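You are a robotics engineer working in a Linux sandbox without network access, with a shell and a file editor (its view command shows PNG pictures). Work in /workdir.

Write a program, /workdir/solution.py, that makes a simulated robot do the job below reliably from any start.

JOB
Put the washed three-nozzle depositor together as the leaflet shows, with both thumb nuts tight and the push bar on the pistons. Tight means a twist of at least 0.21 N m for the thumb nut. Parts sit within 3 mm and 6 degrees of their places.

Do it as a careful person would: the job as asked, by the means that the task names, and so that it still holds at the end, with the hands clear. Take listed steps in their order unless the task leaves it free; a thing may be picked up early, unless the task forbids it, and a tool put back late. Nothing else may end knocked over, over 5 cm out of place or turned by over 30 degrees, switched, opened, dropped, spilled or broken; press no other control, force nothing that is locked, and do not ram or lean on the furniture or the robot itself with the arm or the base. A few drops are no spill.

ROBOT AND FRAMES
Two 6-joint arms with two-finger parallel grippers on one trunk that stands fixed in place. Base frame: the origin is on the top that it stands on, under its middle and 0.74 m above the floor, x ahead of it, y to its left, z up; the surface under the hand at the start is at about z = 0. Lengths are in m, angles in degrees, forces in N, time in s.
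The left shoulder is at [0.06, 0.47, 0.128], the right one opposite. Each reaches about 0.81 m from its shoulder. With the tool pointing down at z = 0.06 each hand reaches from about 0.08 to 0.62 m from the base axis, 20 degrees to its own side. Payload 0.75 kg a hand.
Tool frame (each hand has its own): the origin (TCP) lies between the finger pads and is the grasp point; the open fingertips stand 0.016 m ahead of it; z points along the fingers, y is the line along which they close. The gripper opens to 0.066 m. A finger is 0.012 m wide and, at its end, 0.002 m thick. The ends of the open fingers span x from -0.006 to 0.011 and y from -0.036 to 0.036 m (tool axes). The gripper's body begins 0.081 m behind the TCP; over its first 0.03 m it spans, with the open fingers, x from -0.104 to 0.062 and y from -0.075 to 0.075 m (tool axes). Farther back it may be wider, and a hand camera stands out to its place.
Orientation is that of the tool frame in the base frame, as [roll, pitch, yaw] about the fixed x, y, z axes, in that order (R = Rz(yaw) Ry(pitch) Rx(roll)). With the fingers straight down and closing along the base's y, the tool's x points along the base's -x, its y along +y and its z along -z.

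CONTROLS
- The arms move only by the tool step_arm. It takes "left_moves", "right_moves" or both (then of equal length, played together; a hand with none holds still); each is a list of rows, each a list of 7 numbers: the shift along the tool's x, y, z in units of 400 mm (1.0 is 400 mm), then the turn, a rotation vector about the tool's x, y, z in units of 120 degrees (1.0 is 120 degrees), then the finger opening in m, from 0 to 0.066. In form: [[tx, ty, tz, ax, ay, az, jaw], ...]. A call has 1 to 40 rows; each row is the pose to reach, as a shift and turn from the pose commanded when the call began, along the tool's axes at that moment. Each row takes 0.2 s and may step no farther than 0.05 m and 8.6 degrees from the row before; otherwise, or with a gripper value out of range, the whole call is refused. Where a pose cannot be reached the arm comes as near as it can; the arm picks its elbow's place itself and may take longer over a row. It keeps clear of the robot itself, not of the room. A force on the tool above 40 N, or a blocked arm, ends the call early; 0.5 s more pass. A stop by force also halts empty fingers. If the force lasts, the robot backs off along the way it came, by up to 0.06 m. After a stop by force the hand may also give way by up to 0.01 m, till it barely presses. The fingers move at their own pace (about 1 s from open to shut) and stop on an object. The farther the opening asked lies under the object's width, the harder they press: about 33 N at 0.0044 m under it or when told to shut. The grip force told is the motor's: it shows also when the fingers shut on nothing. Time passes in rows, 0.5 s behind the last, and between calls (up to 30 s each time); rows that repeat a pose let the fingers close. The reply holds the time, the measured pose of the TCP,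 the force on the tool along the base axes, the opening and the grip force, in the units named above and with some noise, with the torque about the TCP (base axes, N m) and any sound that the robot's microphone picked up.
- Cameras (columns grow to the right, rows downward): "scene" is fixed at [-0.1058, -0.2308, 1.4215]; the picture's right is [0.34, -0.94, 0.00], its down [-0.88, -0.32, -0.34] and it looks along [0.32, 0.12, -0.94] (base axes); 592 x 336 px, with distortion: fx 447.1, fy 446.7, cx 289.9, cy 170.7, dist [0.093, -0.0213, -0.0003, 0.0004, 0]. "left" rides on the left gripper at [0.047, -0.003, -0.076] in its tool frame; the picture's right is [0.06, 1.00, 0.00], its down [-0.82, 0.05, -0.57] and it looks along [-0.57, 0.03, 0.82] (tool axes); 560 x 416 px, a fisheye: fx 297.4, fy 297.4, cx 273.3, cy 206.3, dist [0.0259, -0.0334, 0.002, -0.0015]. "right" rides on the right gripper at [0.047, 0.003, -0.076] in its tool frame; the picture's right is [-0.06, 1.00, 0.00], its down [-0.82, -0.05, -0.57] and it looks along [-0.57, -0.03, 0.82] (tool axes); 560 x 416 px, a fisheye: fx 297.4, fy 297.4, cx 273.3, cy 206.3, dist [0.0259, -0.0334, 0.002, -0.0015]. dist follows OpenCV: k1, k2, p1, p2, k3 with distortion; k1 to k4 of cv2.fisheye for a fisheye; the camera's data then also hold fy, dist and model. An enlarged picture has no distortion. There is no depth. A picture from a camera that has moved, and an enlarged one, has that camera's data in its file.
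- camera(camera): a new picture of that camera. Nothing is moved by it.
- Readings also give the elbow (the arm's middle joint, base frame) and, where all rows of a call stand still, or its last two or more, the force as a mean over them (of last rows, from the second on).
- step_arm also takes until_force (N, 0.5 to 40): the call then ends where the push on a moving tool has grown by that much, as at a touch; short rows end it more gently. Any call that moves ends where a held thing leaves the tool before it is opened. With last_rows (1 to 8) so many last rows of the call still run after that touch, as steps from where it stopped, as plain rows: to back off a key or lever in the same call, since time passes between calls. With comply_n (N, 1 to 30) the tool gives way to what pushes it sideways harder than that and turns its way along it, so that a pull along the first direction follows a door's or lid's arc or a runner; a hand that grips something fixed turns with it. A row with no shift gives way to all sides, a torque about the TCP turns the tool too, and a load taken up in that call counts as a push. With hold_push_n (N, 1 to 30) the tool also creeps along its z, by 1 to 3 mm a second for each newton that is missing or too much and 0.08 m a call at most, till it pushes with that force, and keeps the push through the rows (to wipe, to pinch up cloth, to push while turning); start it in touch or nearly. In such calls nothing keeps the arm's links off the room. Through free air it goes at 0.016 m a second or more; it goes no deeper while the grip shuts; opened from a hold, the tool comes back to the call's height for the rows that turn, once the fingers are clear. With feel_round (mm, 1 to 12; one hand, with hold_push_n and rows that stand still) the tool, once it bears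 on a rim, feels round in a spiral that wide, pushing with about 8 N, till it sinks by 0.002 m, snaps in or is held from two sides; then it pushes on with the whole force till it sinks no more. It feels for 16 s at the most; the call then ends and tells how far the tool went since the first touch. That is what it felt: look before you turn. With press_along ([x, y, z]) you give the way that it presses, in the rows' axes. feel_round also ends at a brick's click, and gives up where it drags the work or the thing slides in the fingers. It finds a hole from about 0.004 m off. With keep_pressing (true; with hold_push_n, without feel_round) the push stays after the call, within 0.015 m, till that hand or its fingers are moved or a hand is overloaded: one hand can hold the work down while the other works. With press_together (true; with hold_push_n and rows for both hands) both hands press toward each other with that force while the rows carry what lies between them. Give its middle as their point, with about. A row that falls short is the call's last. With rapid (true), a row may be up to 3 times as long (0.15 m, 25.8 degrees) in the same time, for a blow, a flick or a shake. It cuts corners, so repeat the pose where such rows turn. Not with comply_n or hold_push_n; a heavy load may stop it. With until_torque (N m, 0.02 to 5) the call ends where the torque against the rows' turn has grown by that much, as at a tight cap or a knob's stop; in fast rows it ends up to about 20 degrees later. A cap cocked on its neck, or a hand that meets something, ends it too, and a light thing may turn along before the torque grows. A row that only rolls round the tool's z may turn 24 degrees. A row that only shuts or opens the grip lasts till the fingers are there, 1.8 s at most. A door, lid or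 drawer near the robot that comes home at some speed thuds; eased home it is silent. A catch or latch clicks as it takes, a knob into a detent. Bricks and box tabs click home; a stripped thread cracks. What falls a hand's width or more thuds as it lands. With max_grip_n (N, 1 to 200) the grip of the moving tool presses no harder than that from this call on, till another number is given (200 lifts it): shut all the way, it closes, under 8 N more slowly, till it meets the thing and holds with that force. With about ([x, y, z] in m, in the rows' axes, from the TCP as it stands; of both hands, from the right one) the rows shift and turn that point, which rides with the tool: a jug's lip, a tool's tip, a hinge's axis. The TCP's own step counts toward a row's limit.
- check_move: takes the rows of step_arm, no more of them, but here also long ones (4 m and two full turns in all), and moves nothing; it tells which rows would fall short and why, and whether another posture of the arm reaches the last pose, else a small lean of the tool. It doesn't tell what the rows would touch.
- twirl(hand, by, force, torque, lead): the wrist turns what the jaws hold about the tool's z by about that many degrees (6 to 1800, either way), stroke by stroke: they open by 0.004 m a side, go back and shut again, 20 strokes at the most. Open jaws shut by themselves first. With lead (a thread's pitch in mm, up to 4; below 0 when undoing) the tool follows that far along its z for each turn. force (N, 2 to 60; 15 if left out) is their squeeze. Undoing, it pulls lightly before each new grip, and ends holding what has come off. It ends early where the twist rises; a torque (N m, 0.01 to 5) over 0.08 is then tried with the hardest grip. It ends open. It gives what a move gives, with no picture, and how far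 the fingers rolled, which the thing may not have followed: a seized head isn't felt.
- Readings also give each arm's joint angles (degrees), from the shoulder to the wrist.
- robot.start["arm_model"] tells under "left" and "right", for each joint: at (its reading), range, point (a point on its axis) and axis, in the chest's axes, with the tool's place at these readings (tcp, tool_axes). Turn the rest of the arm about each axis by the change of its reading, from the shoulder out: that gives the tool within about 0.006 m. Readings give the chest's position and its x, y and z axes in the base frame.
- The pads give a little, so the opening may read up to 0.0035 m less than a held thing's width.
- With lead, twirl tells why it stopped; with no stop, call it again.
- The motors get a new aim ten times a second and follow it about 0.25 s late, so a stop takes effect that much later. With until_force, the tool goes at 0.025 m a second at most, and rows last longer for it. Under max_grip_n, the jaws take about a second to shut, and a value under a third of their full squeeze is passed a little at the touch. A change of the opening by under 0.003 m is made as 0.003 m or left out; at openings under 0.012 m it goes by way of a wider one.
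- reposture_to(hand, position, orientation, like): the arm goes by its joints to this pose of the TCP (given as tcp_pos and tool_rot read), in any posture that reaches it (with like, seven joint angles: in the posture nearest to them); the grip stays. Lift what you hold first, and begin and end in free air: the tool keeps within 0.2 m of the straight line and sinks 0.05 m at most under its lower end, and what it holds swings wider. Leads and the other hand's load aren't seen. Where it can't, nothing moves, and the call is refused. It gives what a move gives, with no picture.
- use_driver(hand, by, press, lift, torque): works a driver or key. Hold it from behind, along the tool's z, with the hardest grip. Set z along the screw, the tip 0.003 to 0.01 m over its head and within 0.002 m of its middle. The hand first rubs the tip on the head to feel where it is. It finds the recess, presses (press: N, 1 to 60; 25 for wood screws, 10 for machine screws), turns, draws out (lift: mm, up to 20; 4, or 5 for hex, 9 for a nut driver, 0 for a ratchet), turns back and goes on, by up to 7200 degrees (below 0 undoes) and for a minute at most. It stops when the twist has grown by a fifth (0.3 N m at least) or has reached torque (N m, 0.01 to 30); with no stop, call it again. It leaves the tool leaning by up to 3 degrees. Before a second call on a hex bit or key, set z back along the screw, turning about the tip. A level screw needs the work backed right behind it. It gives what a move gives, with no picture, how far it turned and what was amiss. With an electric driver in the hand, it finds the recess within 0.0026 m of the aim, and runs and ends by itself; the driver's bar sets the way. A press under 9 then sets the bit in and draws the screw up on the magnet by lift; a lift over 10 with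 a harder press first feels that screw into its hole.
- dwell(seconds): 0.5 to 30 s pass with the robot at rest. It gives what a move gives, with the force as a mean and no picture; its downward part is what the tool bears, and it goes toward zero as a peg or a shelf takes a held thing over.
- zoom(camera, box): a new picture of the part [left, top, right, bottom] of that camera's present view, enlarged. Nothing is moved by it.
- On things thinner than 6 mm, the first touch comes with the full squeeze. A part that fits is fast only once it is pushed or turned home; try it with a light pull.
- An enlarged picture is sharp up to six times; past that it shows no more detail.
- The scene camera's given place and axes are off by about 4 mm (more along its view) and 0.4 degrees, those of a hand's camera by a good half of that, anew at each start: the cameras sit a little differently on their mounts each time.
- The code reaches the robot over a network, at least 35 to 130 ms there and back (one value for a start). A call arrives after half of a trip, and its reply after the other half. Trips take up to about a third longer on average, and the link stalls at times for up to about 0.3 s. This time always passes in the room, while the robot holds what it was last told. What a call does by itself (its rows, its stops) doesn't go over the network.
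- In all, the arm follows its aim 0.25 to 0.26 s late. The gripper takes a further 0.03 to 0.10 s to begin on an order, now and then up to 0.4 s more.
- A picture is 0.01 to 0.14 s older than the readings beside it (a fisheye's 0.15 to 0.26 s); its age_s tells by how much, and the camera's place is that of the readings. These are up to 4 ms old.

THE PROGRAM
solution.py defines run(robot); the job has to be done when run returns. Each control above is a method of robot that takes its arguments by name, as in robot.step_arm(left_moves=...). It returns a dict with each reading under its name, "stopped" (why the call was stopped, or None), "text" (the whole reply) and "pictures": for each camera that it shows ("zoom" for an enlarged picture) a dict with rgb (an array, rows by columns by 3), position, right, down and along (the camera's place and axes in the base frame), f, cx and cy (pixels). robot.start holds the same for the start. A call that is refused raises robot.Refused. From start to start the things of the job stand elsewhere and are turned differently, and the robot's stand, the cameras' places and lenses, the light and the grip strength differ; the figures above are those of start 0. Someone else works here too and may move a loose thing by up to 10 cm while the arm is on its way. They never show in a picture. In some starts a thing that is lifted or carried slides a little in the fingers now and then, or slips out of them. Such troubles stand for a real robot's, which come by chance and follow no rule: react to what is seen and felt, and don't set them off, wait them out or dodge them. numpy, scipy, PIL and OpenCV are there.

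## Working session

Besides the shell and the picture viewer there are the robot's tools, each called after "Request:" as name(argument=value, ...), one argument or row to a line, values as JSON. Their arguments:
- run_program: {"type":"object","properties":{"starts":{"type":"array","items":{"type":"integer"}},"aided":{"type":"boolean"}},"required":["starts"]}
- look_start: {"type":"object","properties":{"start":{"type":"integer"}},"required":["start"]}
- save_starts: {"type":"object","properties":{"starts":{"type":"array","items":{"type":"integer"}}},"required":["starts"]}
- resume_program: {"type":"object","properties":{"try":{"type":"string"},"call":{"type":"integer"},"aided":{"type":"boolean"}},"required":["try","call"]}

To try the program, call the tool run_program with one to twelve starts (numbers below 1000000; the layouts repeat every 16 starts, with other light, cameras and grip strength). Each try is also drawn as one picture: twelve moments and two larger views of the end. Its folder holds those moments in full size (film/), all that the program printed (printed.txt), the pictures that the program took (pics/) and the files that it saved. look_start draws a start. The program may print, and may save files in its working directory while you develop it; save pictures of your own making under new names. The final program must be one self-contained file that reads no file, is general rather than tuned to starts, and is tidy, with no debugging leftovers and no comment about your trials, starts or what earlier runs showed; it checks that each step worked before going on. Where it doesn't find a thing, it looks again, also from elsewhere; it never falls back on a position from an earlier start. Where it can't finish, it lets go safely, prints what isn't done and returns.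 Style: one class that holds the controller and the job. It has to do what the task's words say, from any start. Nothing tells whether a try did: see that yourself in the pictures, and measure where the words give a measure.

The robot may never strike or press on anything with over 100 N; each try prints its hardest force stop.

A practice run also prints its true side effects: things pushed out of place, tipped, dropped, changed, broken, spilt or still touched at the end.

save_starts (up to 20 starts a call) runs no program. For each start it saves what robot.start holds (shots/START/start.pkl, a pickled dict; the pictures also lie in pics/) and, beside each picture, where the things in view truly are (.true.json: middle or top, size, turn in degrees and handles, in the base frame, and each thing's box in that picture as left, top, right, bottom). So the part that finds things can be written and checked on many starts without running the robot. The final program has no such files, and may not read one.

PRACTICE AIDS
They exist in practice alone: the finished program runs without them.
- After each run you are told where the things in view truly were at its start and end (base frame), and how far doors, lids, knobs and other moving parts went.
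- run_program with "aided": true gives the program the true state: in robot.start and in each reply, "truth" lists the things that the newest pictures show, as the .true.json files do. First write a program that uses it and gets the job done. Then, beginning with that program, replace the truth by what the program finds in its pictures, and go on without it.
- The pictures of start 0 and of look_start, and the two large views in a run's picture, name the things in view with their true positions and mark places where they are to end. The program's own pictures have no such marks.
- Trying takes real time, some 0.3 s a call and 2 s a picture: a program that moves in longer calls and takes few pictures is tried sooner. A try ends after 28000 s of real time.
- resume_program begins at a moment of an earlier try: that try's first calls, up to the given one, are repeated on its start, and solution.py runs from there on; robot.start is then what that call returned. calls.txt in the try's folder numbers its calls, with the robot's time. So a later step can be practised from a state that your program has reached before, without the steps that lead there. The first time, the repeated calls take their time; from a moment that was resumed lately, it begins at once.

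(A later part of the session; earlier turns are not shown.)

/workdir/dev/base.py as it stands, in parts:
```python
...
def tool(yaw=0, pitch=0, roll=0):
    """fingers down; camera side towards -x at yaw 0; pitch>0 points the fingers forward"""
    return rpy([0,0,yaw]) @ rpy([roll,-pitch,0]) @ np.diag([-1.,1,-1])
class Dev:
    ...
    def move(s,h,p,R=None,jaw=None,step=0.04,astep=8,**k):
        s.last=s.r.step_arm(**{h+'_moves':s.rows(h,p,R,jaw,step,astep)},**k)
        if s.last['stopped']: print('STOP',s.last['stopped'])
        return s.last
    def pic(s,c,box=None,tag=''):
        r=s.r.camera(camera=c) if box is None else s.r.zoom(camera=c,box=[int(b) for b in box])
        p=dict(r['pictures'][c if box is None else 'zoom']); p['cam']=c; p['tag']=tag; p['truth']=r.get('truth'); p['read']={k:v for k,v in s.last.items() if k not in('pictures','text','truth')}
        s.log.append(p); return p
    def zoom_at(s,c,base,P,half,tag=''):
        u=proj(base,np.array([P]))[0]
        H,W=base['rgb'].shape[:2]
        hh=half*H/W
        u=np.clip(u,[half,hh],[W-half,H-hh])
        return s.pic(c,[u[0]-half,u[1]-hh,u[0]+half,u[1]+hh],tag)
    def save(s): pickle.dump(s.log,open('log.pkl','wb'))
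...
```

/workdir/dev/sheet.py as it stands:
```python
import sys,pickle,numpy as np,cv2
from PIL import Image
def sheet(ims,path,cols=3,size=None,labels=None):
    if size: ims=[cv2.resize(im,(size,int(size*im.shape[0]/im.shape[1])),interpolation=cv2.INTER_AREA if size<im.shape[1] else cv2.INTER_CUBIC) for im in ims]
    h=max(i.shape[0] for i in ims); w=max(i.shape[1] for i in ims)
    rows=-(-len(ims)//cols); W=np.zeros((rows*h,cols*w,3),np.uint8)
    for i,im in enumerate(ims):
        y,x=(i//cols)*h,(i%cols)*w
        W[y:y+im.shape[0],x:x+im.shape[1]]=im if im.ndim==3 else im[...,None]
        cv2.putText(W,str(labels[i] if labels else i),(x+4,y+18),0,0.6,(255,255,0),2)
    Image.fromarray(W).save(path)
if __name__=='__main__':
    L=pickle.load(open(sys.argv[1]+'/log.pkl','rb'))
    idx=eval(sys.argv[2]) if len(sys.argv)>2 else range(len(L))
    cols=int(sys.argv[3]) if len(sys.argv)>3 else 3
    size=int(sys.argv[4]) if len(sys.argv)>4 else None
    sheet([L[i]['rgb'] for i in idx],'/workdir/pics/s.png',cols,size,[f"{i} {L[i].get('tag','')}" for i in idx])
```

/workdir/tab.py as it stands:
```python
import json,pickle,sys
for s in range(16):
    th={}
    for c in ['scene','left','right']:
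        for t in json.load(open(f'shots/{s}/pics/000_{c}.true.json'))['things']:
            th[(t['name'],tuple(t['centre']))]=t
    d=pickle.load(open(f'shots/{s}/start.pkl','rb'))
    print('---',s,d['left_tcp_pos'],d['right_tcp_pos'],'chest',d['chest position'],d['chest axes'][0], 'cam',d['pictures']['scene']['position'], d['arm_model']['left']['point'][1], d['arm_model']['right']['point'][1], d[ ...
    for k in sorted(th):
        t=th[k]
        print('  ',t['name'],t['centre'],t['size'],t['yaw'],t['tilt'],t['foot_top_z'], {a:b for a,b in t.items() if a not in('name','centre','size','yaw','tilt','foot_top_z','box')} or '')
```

View /workdir/pics/s1.png

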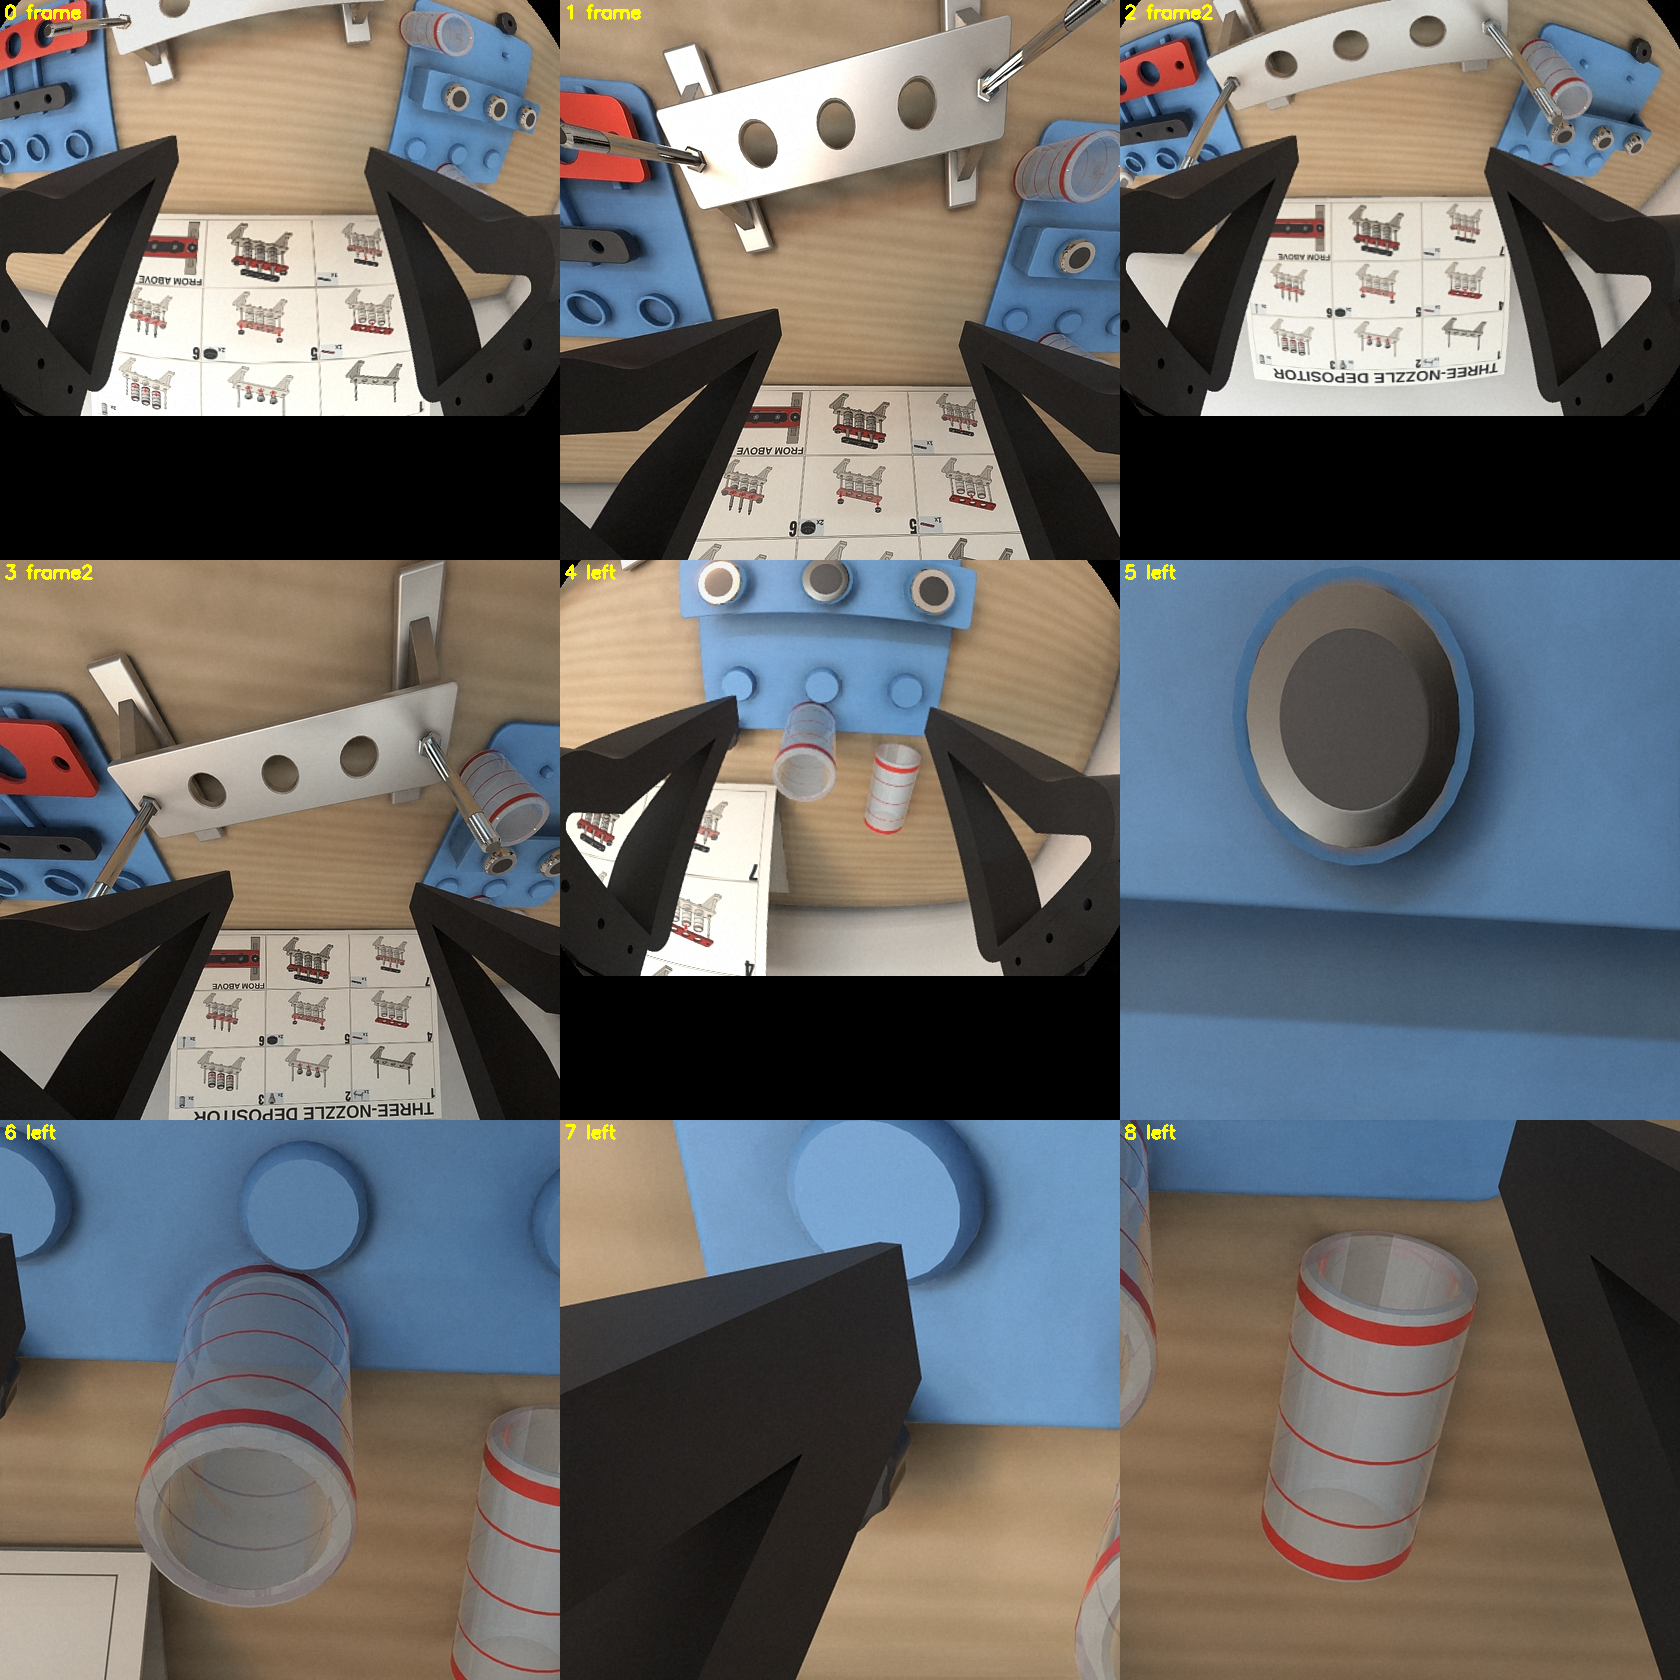

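View /workdir/pics/s.png

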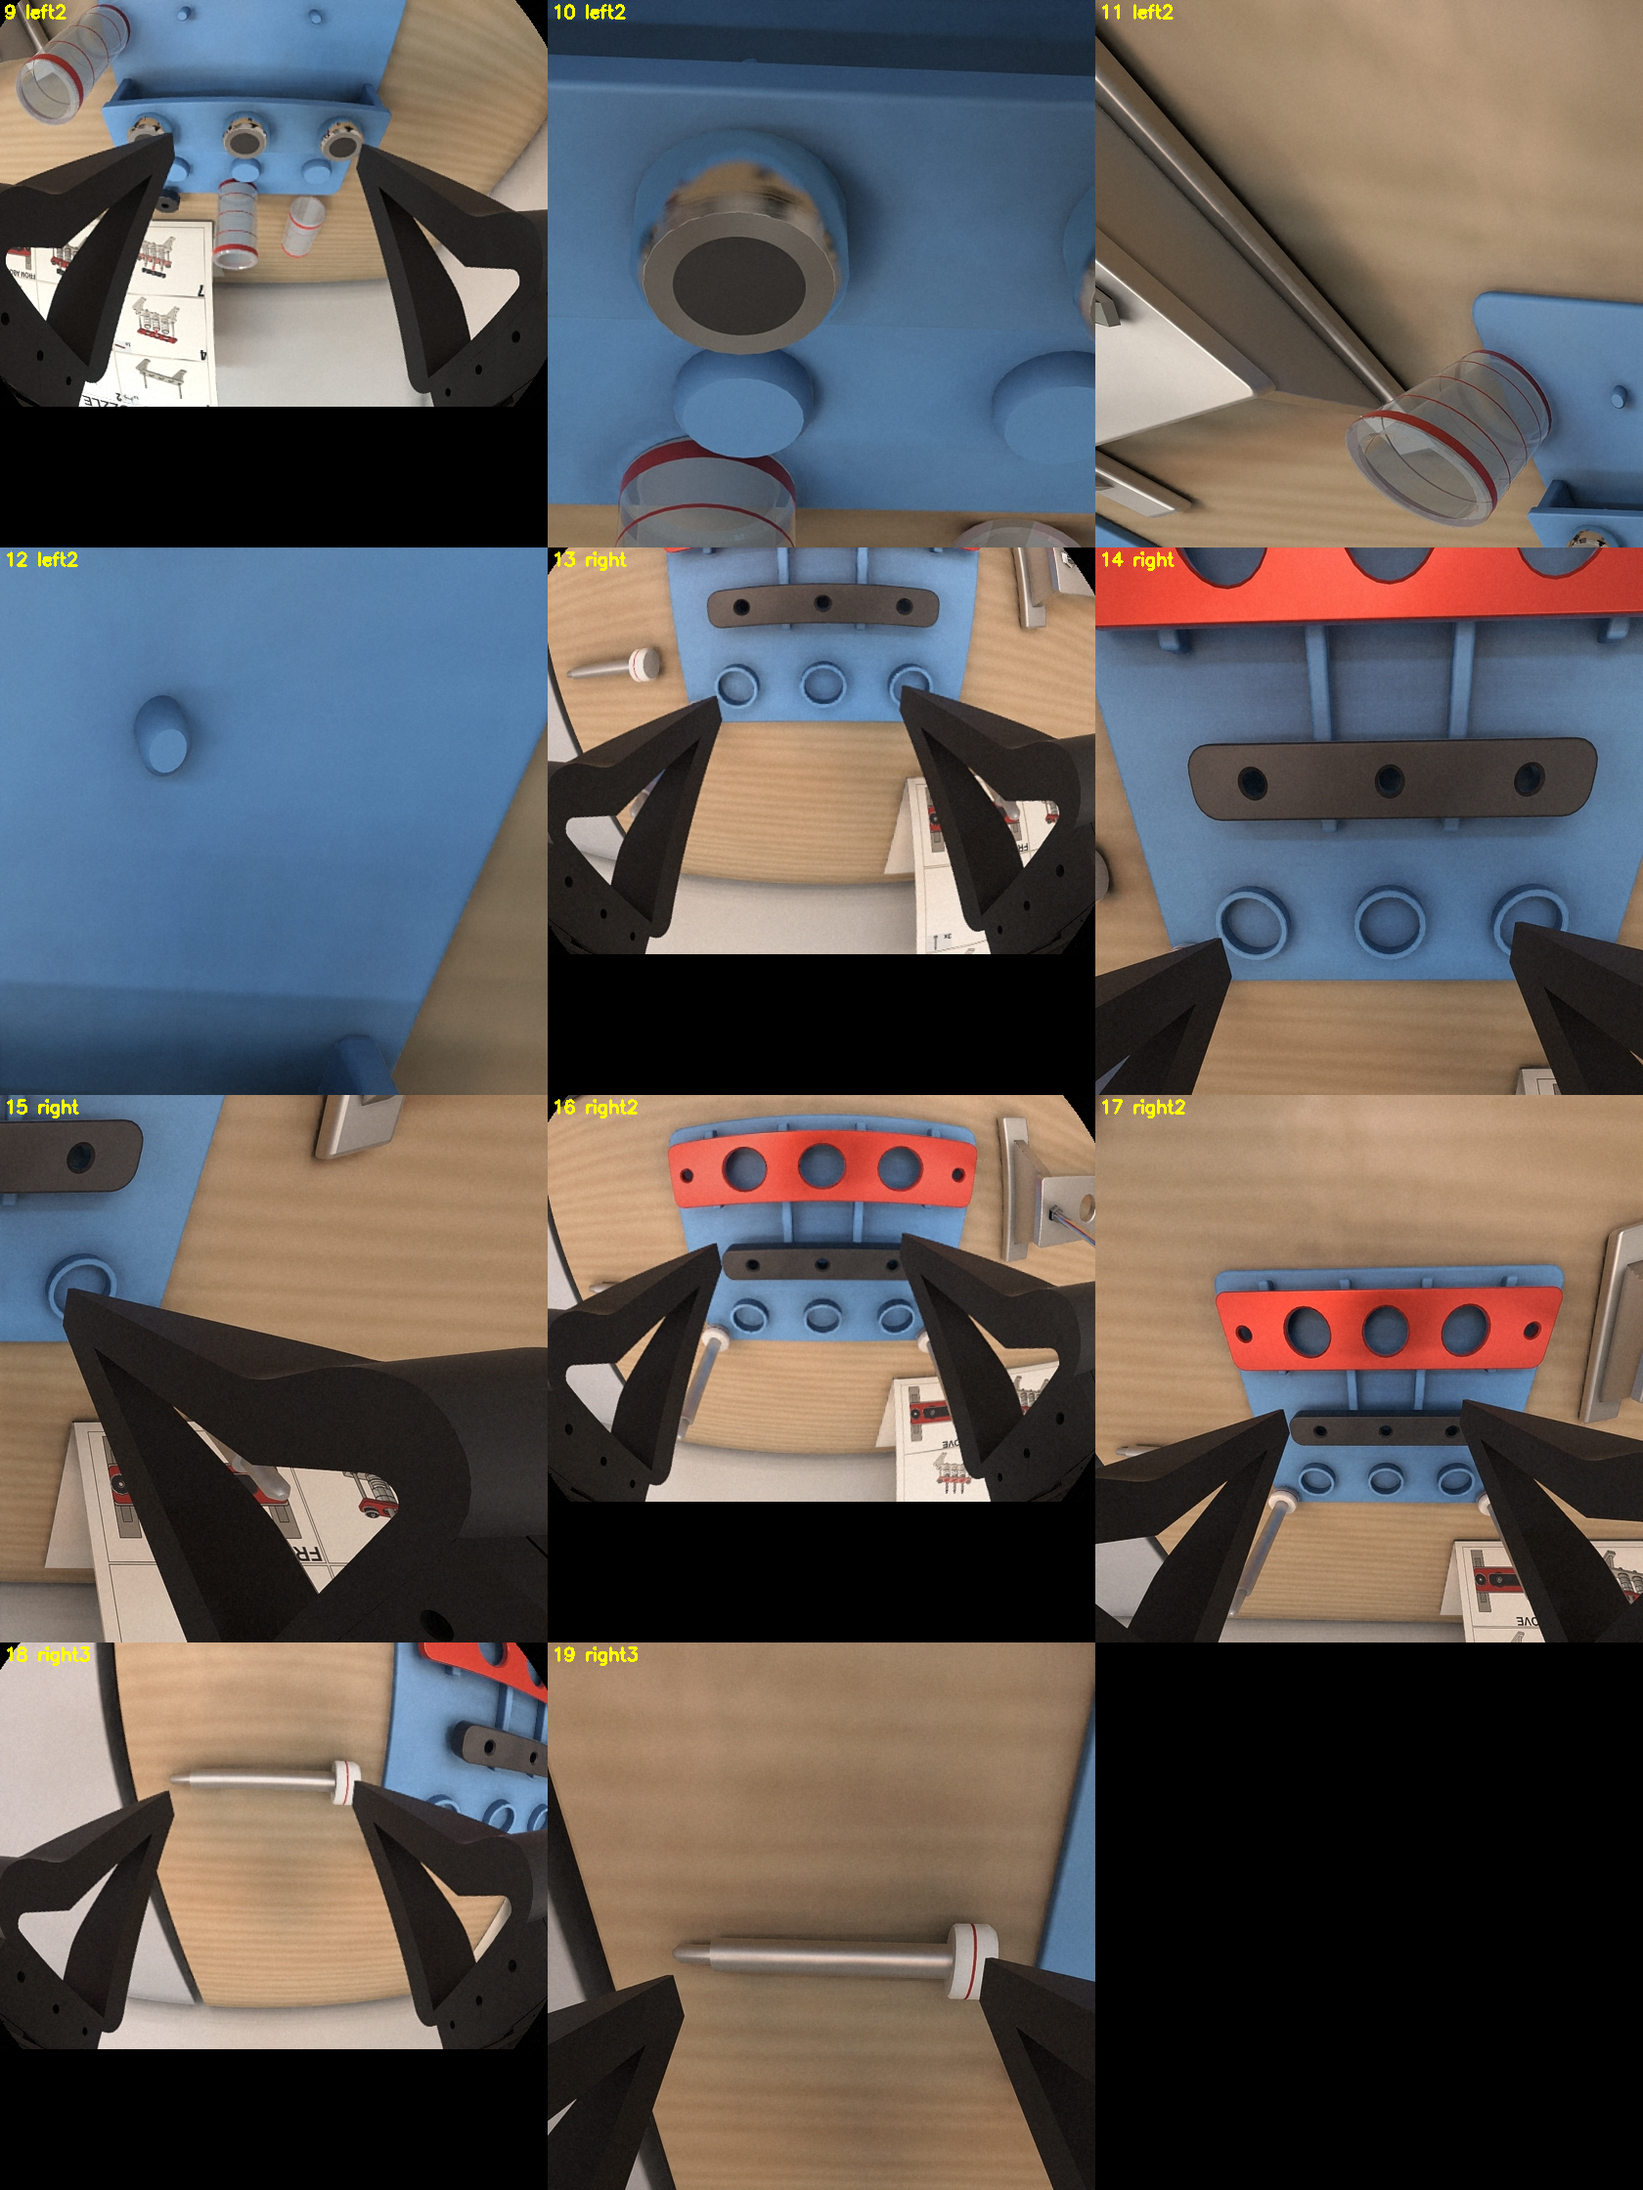

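```bash
cd /workdir
python3 - <<'E'
import pickle,numpy as np
L=pickle.load(open('/workdir/runs/004_start2/log.pkl','rb'))
for i in [0,1,2,3,4,5,6,8,9,11,12,17]:
    p=L[i]; print(i,p['position'],p['along'],p['right'],p['f'],p['cx'],p['cy'],p['rgb'].shape)
print([ (t['name'],t.get('box')) for t in L[17]['truth']] if isinstance(L[17]['truth'],list) else L[17]['truth'])
E
```

```text
0 [0.2822 0.037  0.3167] [ 0.5753  0.0328 -0.8173] [-0.0618  0.9981 -0.0034] 297.4 273.3 206.3 (416, 560, 3)
1 [0.2822 0.037  0.3167] [ 0.5753  0.0328 -0.8173] [-0.0618  0.9981 -0.0034] 273.3 311.8 377.4 (560, 560, 3)
2 [0.1491 0.0374 0.2724] [ 0.8223  0.0347 -0.568 ] [-0.0535  0.9984 -0.0163] 297.4 273.3 206.3 (416, 560, 3)
3 [0.149  0.0375 0.2726] [ 0.8224  0.0343 -0.5679] [-0.0533  0.9984 -0.0167] 271.7 322.9 378.8 (560, 560, 3)
4 [0.3331 0.2999 0.2327] [ 0.5681  0.0307 -0.8223] [-5.440e-02  9.985e-01 -3.000e-04] 297.4 273.3 206.3 (416, 560, 3)
5 [0.3332 0.2999 0.2326] [ 0.5681  0.031  -0.8223] [-5.410e-02  9.985e-01  3.000e-04] 1144.7 276.5 998.3 (560, 560, 3)
6 [0.3332 0.2999 0.2326] [ 0.5681  0.0312 -0.8223] [-5.390e-02  9.985e-01  5.000e-04] 987.8 350.6 361.6 (560, 560, 3)
8 [0.3332 0.2999 0.2325] [ 0.5681  0.0312 -0.8223] [-5.390e-02  9.985e-01  7.000e-04] 1095.7 31.1 195.6 (560, 560, 3)
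9 [0.1982 0.2973 0.1937] [ 0.8241  0.033  -0.5654] [-0.0545  0.9983 -0.0214] 297.4 273.3 206.3 (416, 560, 3)
11 [0.1982 0.2973 0.1937] [ 0.8242  0.0328 -0.5652] [-0.0545  0.9983 -0.0217] 296.7 636.0 636.0 (560, 560, 3)
12 [0.1982 0.2973 0.1937] [ 0.8242  0.0327 -0.5652] [-0.0545  0.9983 -0.0217] 1048.0 -40.0 970.6 (560, 560, 3)
17 [ 0.2324 -0.246   0.2365] [ 0.5741 -0.0326 -0.8181] [0.0593 0.9983 0.0018] 275.0 289.4 374.2 (560, 560, 3)
[('depositor frame', None), ('depositor nozzle', None), ('depositor barrel', None), ('depositor piston', None), ('depositor nozzle', None), ('depositor barrel', None), ('depositor piston', None), ('depositor nozzle', None), ('depositor barrel', None), ('depositor piston', None), ('clamp plate', None), ('push bar', None), ('thumb nut', None), ('thumb nut', None), ('barrel drainer', None), ('piston drainer', None)]
```

```bash
cd /workdir; cat > dev/kin.py <<'E'
import numpy as np
from scipy.spatial.transform import Rotation as Rot
def Rx(a): c,s=np.cos(a),np.sin(a); return np.array([[1,0,0],[0,c,-s],[0,s,c]])
def Ry(a): c,s=np.cos(a),np.sin(a); return np.array([[c,0,s],[0,1,0],[-s,0,c]])
def Rz(a): c,s=np.cos(a),np.sin(a); return np.array([[c,-s,0],[s,c,0],[0,0,1]])
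SH={'left':np.array([0.06,0.47,0.128]),'right':np.array([0.06,-0.47,0.128])}
UP,FORE,HAND,KINK=0.3059,0.30,0.20,np.radians(11.31)
R0=np.array([[0,0,1.],[0,1,0],[-1,0,0]])
def q_of(h,j):
    s=-1 if h=='left' else 1
    return np.radians([s*j[0],j[1],j[3],s*j[4],j[5],s*j[6]])
def fk(h,q):
    A=Rz(q[0]); e=SH[h]+A@Ry(q[1]+KINK)@[0,0,UP]
    F=A@Ry(q[1]+q[2]-np.pi/2); w=e+F[:,0]*FORE
    R=F@Rx(q[3])@Ry(q[4])@Rx(q[5])@R0
    return w+R[:,2]*HAND,R,e,w
def ik(h,p,R):
    d=np.array(p)-R[:,2]*HAND-SH[h]; a=np.arctan2(d[1],d[0]); r=np.hypot(d[0],d[1]); L=np.hypot(r,d[2])
    if L>UP+FORE-0.004: return None
    bend=np.arccos((L*L-UP*UP-FORE*FORE)/(2*UP*FORE))
    q1=np.arctan2(r,d[2])-np.arctan2(FORE*np.sin(bend),UP+FORE*np.cos(bend))-KINK; q2=bend+KINK
    M=(Rz(a)@Ry(q1+q2-np.pi/2)).T@R@R0.T
    q=np.array([a,q1,q2,np.arctan2(M[1,0],-M[2,0]),np.arccos(M[0,0]),np.arctan2(M[0,1],M[0,2])])
    lo=np.radians([-170,-100,5,-170,8,-170]);hi=np.radians([170,67,174,170,123,170])
    return q if (q>lo).all() and (q<hi).all() else None
if __name__=='__main__':
    import pickle
    L=pickle.load(open('/workdir/runs/004_start2/log.pkl','rb'))
    for i in [0,2,4,9,13,18]:
        r=L[i]['read']
        for h in ('left','right'):
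            q=q_of(h,r[h+'_joint angles']); p,R,e,w=fk(h,q)
            Rm=Rot.from_euler('xyz',r[h+'_tool_rot'],degrees=True).as_matrix()
            print(h,np.round((p-r[h+'_tcp_pos'])*1e3,1),np.round(np.degrees(Rot.from_matrix(R.T@Rm).as_rotvec()),2),np.round(np.degrees(ik(h,r[h+'_tcp_pos'],Rm)-q),1))
E
python3 dev/kin.py
cat > dev/e2.py <<'E'
def run(robot):
    d=Dev(robot)
    def look(h,p,R,targets,tag,via=None):
        if via is not None: d.move(h,*via)
        if ik(h,p,R) is None: print('no ik',tag); return
        d.move(h,p,R); d.move(h,p,R)
        print(tag,d.last[h+'_tcp_pos'],d.last[h+'_tool_rot'],d.last[h+'_joint angles'])
        b=d.pic(h,tag=tag)
        for P,half in targets: d.zoom_at(h,b,P,half,tag)
    d.move('right',[0.25,-0.3,0.3],tool(0))
    c=np.array([0.253,0.025,0.0]); u=np.array([np.cos(np.radians(104)),np.sin(np.radians(104)),0]); v=np.array([u[1],-u[0],0]); z=np.array([0,0,1.])
    look('left',c+0.22*z+0.03*v,tool(14),[(c+0.06*z,200)],'top')
    look('left',c+0.13*z+0.02*v,tool(14),[(c+0.06*z,200),(c+0.06*z,70)],'top2')
    look('left',c+0.21*z+0.02*v+0.1*u,tool(14),[(c+0.1*u+0.1*z,130),(c+0.1*u+0.17*z,60)],'stud',via=(c+0.22*z+0.03*v,tool(14)))
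    look('left',c+0.15*z-0.06*v+0.1*u,tool(14,35),[(c+0.1*u+0.06*z,160),(c+0.1*u+0.16*z,60)],'side',via=(c+0.22*z-0.06*v+0.1*u,tool(14,15)))
    look('left',c+0.10*z-0.07*v+0.1*u,tool(14,35),[(c+0.06*u+0.04*z,160)],'side2')
    d.move('left',c+0.22*z-0.06*v+0.1*u,tool(14,15))
    look('left',[0.3,0.3,0.2],tool(0),[([0.3,0.3,0.0],200)],'drainer')
    look('left',[0.22,0.334,0.05],tool(0),[([0.219,0.334,0.01],70)],'nut',via=([0.22,0.334,0.12],tool(0)))
    look('left',[0.19,0.334,0.05],tool(0,35),[([0.219,0.334,0.01],60),([0.328,0.33,0.04],90)],'nut2')
    d.move('left',[0.2,0.334,0.14],tool(0,10))
    look('left',[0.328,0.3,0.085],tool(0),[([0.328,0.3,0.06],70)],'nozzle')
    d.move('left',[0.328,0.3,0.16],tool(0))
    look('left',[0.5,0.375,0.07],tool(90),[([0.502,0.367,0.02],150)],'barrel',via=([0.48,0.375,0.16],tool(90)))
    d.move('left',[0.48,0.375,0.16],tool(90))
    d.move('left',[0.3,0.35,0.25],tool(0))
    look('right',c+0.1*z-0.2*u,tool(104,35),[(c+0.05*z-0.1*u,180)],'end',via=(c+0.22*z-0.2*u,tool(104,15)))
    d.move('right',c+0.22*z-0.2*u,tool(104,15))
    look('right',[0.268,-0.25,0.07],tool(0),[([0.268,-0.25,0.02],200),([0.268,-0.3,0.02],90)],'plate')
    look('right',[0.344,-0.25,0.07],tool(0),[([0.344,-0.25,0.02],160),([0.344,-0.25,0.02],60)],'bar')
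    d.move('right',[0.3,-0.3,0.2],tool(0))
    look('right',[0.385,-0.47,0.06],tool(0),[([0.383,-0.466,0.011],180),([0.383,-0.41,0.011],60),([0.375,-0.52,0.011],60)],'piston',via=([0.385,-0.47,0.2],tool(0)))
    d.save()
E
(cat dev/base.py; sed '/^if __name__/,$d' dev/kin.py; cat dev/e2.py) > solution.py
```

```text
left [ 0.2 -0.1  0.3] [-0.12  0.03 -0.04] [-0.   0.1 -0.   0.   0.1 -0. ]
right [ 0.5  0.4 -0.3] [ 0.  -0.1  0. ] [ 0.1 -0.2  0.1 -0.1 -0.   0. ]
left [ 0.5 -0.4 -0.6] [ 0.02 -0.03 -0.03] [-0.1 -0.1  0.1  0.   0.  -0.1]
right [ 0.2  0.8 -0.3] [ 0.  -0.1  0.1] [-0.  -0.2  0.1 -0.1 -0.   0. ]
left [ 0.5 -0.4 -0.3] [ 0.02 -0.09 -0.03] [ 0.  -0.2  0.2  0.  -0.1 -0. ]
right [-0.   0.6  0.2] [ 0.07 -0.03  0.1 ] [-0.  -0.1  0.1 -0.1 -0.   0. ]
left [ 0.3 -0.3 -0.3] [ 0.13 -0.02 -0.12] [ 0.1 -0.2  0.1 -0.1 -0.1  0. ]
right [0.1 0.6 0.2] [ 0.07 -0.03  0.1 ] [-0.  -0.1  0.1 -0.1 -0.   0.1]
left [ 0.4 -0.5  0.1] [-0.03 -0.   -0.09] [-0.  -0.1  0.1  0.   0.  -0.1]
right [ 0.2  0.3 -0.6] [-0.02 -0.16  0.  ] [ 0.  -0.2  0.1 -0.1 -0.1  0. ]
left [ 0.4 -0.5  0.1] [-0.03 -0.   -0.09] [-0.  -0.1  0.1  0.   0.  -0.1]
right [ 0.5 -0.6 -0.1] [-0.04 -0.01  0.01] [ 0.1 -0.1  0.1  0.  -0.   0.1]
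```

Request:
run_program(
  starts=[2],
  aided=true,
)

```text
start 2: the program ran to its end; ended at 56 s after 78 calls; force stops 0; side effects: none; picture: runs/005_start2/film.png
truly, at the start (base frame, m): depositor frame middle [0.253, 0.025, 0.086], turned -76.0 degrees; depositor nozzle middle [0.328, 0.362, 0.04], turned -90.0 degrees; depositor barrel middle [0.502, 0.367, 0.019], turned -91.0 degrees; depositor piston middle [0.439, -0.135, 0.074], turned -77.0 degrees; depositor nozzle middle [0.328, 0.3, 0.04], turned -90.0 degrees; depositor barrel middle [0.442, 0.292, 0.048], turned 24.0 degrees; depositor piston middle [0.383, -0.466, 0.011], turned -8.0 degrees; depositor nozzle middle [0.328, 0.238, 0.04], turned -90.0 degrees; depositor barrel middle [0.268, 0.202, 0.048], turned 59.0 degrees; depositor piston middle [0.439, -0.363, 0.074], turned -164.0 degrees; clamp plate middle [0.268, -0.25, 0.024], turned -90.0 degrees; push bar middle [0.344, -0.25, 0.027], turned -90.0 degrees; thumb nut middle [0.219, 0.334, 0.01], turned 109.0 degrees; thumb nut middle [0.449, 0.217, 0.017], turned -92.0 degrees; piston drainer middle [0.34, -0.25, 0.01], turned -90.0 degrees; depositor leaflet middle [0.611, 0.051, 0.133], turned -89.0 degrees
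truly, at the end (base frame, m): depositor frame middle [0.253, 0.025, 0.086], turned -76.0 degrees; depositor nozzle middle [0.328, 0.362, 0.04], turned -90.0 degrees; depositor barrel middle [0.502, 0.367, 0.019], turned -91.0 degrees; depositor piston middle [0.439, -0.135, 0.074], turned -77.0 degrees; depositor nozzle middle [0.328, 0.3, 0.04], turned -90.0 degrees; depositor barrel middle [0.442, 0.292, 0.048], turned 24.0 degrees; depositor piston middle [0.383, -0.466, 0.011], turned -8.0 degrees; depositor nozzle middle [0.328, 0.238, 0.04], turned -90.0 degrees; depositor barrel middle [0.268, 0.202, 0.048], turned 59.0 degrees; depositor piston middle [0.439, -0.363, 0.074], turned -164.0 degrees; clamp plate middle [0.268, -0.25, 0.024], turned -90.0 degrees; push bar middle [0.344, -0.25, 0.027], turned -90.0 degrees; thumb nut middle [0.219, 0.334, 0.01], turned 109.0 degrees; thumb nut middle [0.449, 0.217, 0.017], turned -92.0 degrees; piston drainer middle [0.34, -0.25, 0.01], turned -90.0 degrees; barrel drainer middle [0.34, 0.3, 0.024], turned -90.0 degrees
top [0.2814, 0.0322, 0.219] [-179.9, 0.0, -165.6] [63.1, 28.4, 0.0, 50.9, 0.0, 100.5, 77.5]
top2 [0.2722, 0.0298, 0.1317] [-179.5, 0.1, -166.1] [64.2, 27.0, 0.0, 70.1, 0.0, 82.4, 78.1]
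stud [0.2478, 0.1286, 0.2097] [179.7, -0.1, -165.9] [61.2, 6.1, 0.0, 86.0, 0.1, 88.3, 75.2]
side [0.1708, 0.1077, 0.1491] [-179.9, 35.6, -165.9] [90.3, 9.5, 0.0, 100.5, -34.7, 81.7, 113.1]
side2 [0.1613, 0.1048, 0.0986] [179.9, 34.8, -166.2] [91.4, 13.7, 0.0, 104.7, -34.7, 75.1, 118.4]
drainer [0.2992, 0.3021, 0.2] [-179.5, -0.4, -179.8] [34.6, -12.3, 0.0, 108.8, 0.7, 83.6, 34.7]
nut [0.2196, 0.3337, 0.0487] [-180.0, 0.3, 180.0] [40.7, -16.4, 0.0, 144.3, -0.2, 51.9, 40.7]
nut2 [0.1969, 0.3347, 0.0454] [179.5, 26.1, 179.8] [70.4, -26.3, 0.0, 157.8, -35.7, 45.6, 95.0]
nozzle [0.3299, 0.299, 0.0863] [-179.9, -0.4, 179.9] [32.1, -0.6, 0.0, 118.9, 0.4, 62.0, 31.7]
barrel [0.5007, 0.3751, 0.0688] [179.9, 0.1, -89.6] [12.2, 23.1, 0.0, 88.8, 0.0, 68.2, 102.5]
end [0.3005, -0.1699, 0.0986] [179.8, 35.5, -76.0] [34.9, 3.3, 0.0, 119.6, 43.4, 52.2, -95.2]
plate [0.269, -0.2511, 0.0701] [-179.6, 0.1, 179.8] [46.6, -1.9, 0.0, 124.2, -0.4, 57.9, 46.9]
bar [0.3441, -0.251, 0.0682] [-179.9, -0.6, 180.0] [37.4, 7.9, 0.0, 111.9, 0.4, 60.8, 37.2]
piston [0.3853, -0.4691, 0.0575] [179.9, -0.2, 179.9] [0.1, 3.3, 0.0, 120.5, 0.2, 56.5, 0.0]
```

```bash
cd /workdir; python3 - <<'E'
import pickle
L=pickle.load(open('runs/005_start2/log.pkl','rb'))
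print([(i,p['tag'],int(p['f'])) for i,p in enumerate(L) if 'model' not in p])
E
python3 dev/sheet.py runs/005_start2 "[1,3,4,6,7,9,10,12,25]" 3; cp pics/s.png pics/s1.png;  python3 dev/sheet.py runs/005_start2 "[14,16,18,19,21,23,28,31,33]" 3
```

```text
[(1, 'top', 275), (3, 'top2', 275), (4, 'top2', 1024), (6, 'stud', 492), (7, 'stud', 1242), (9, 'side', 379), (10, 'side', 1323), (12, 'side2', 360), (14, 'drainer', 275), (16, 'nut', 1107), (18, 'nut2', 1316), (19, 'nut2', 827), (21, 'nozzle', 1118), (23, 'barrel', 414), (25, 'end', 358), (27, 'plate', 275), (28, 'plate', 712), (30, 'bar', 392), (31, 'bar', 1301), (33, 'piston', 322), (34, 'piston', 1025), (35, 'piston', 1056)]
```

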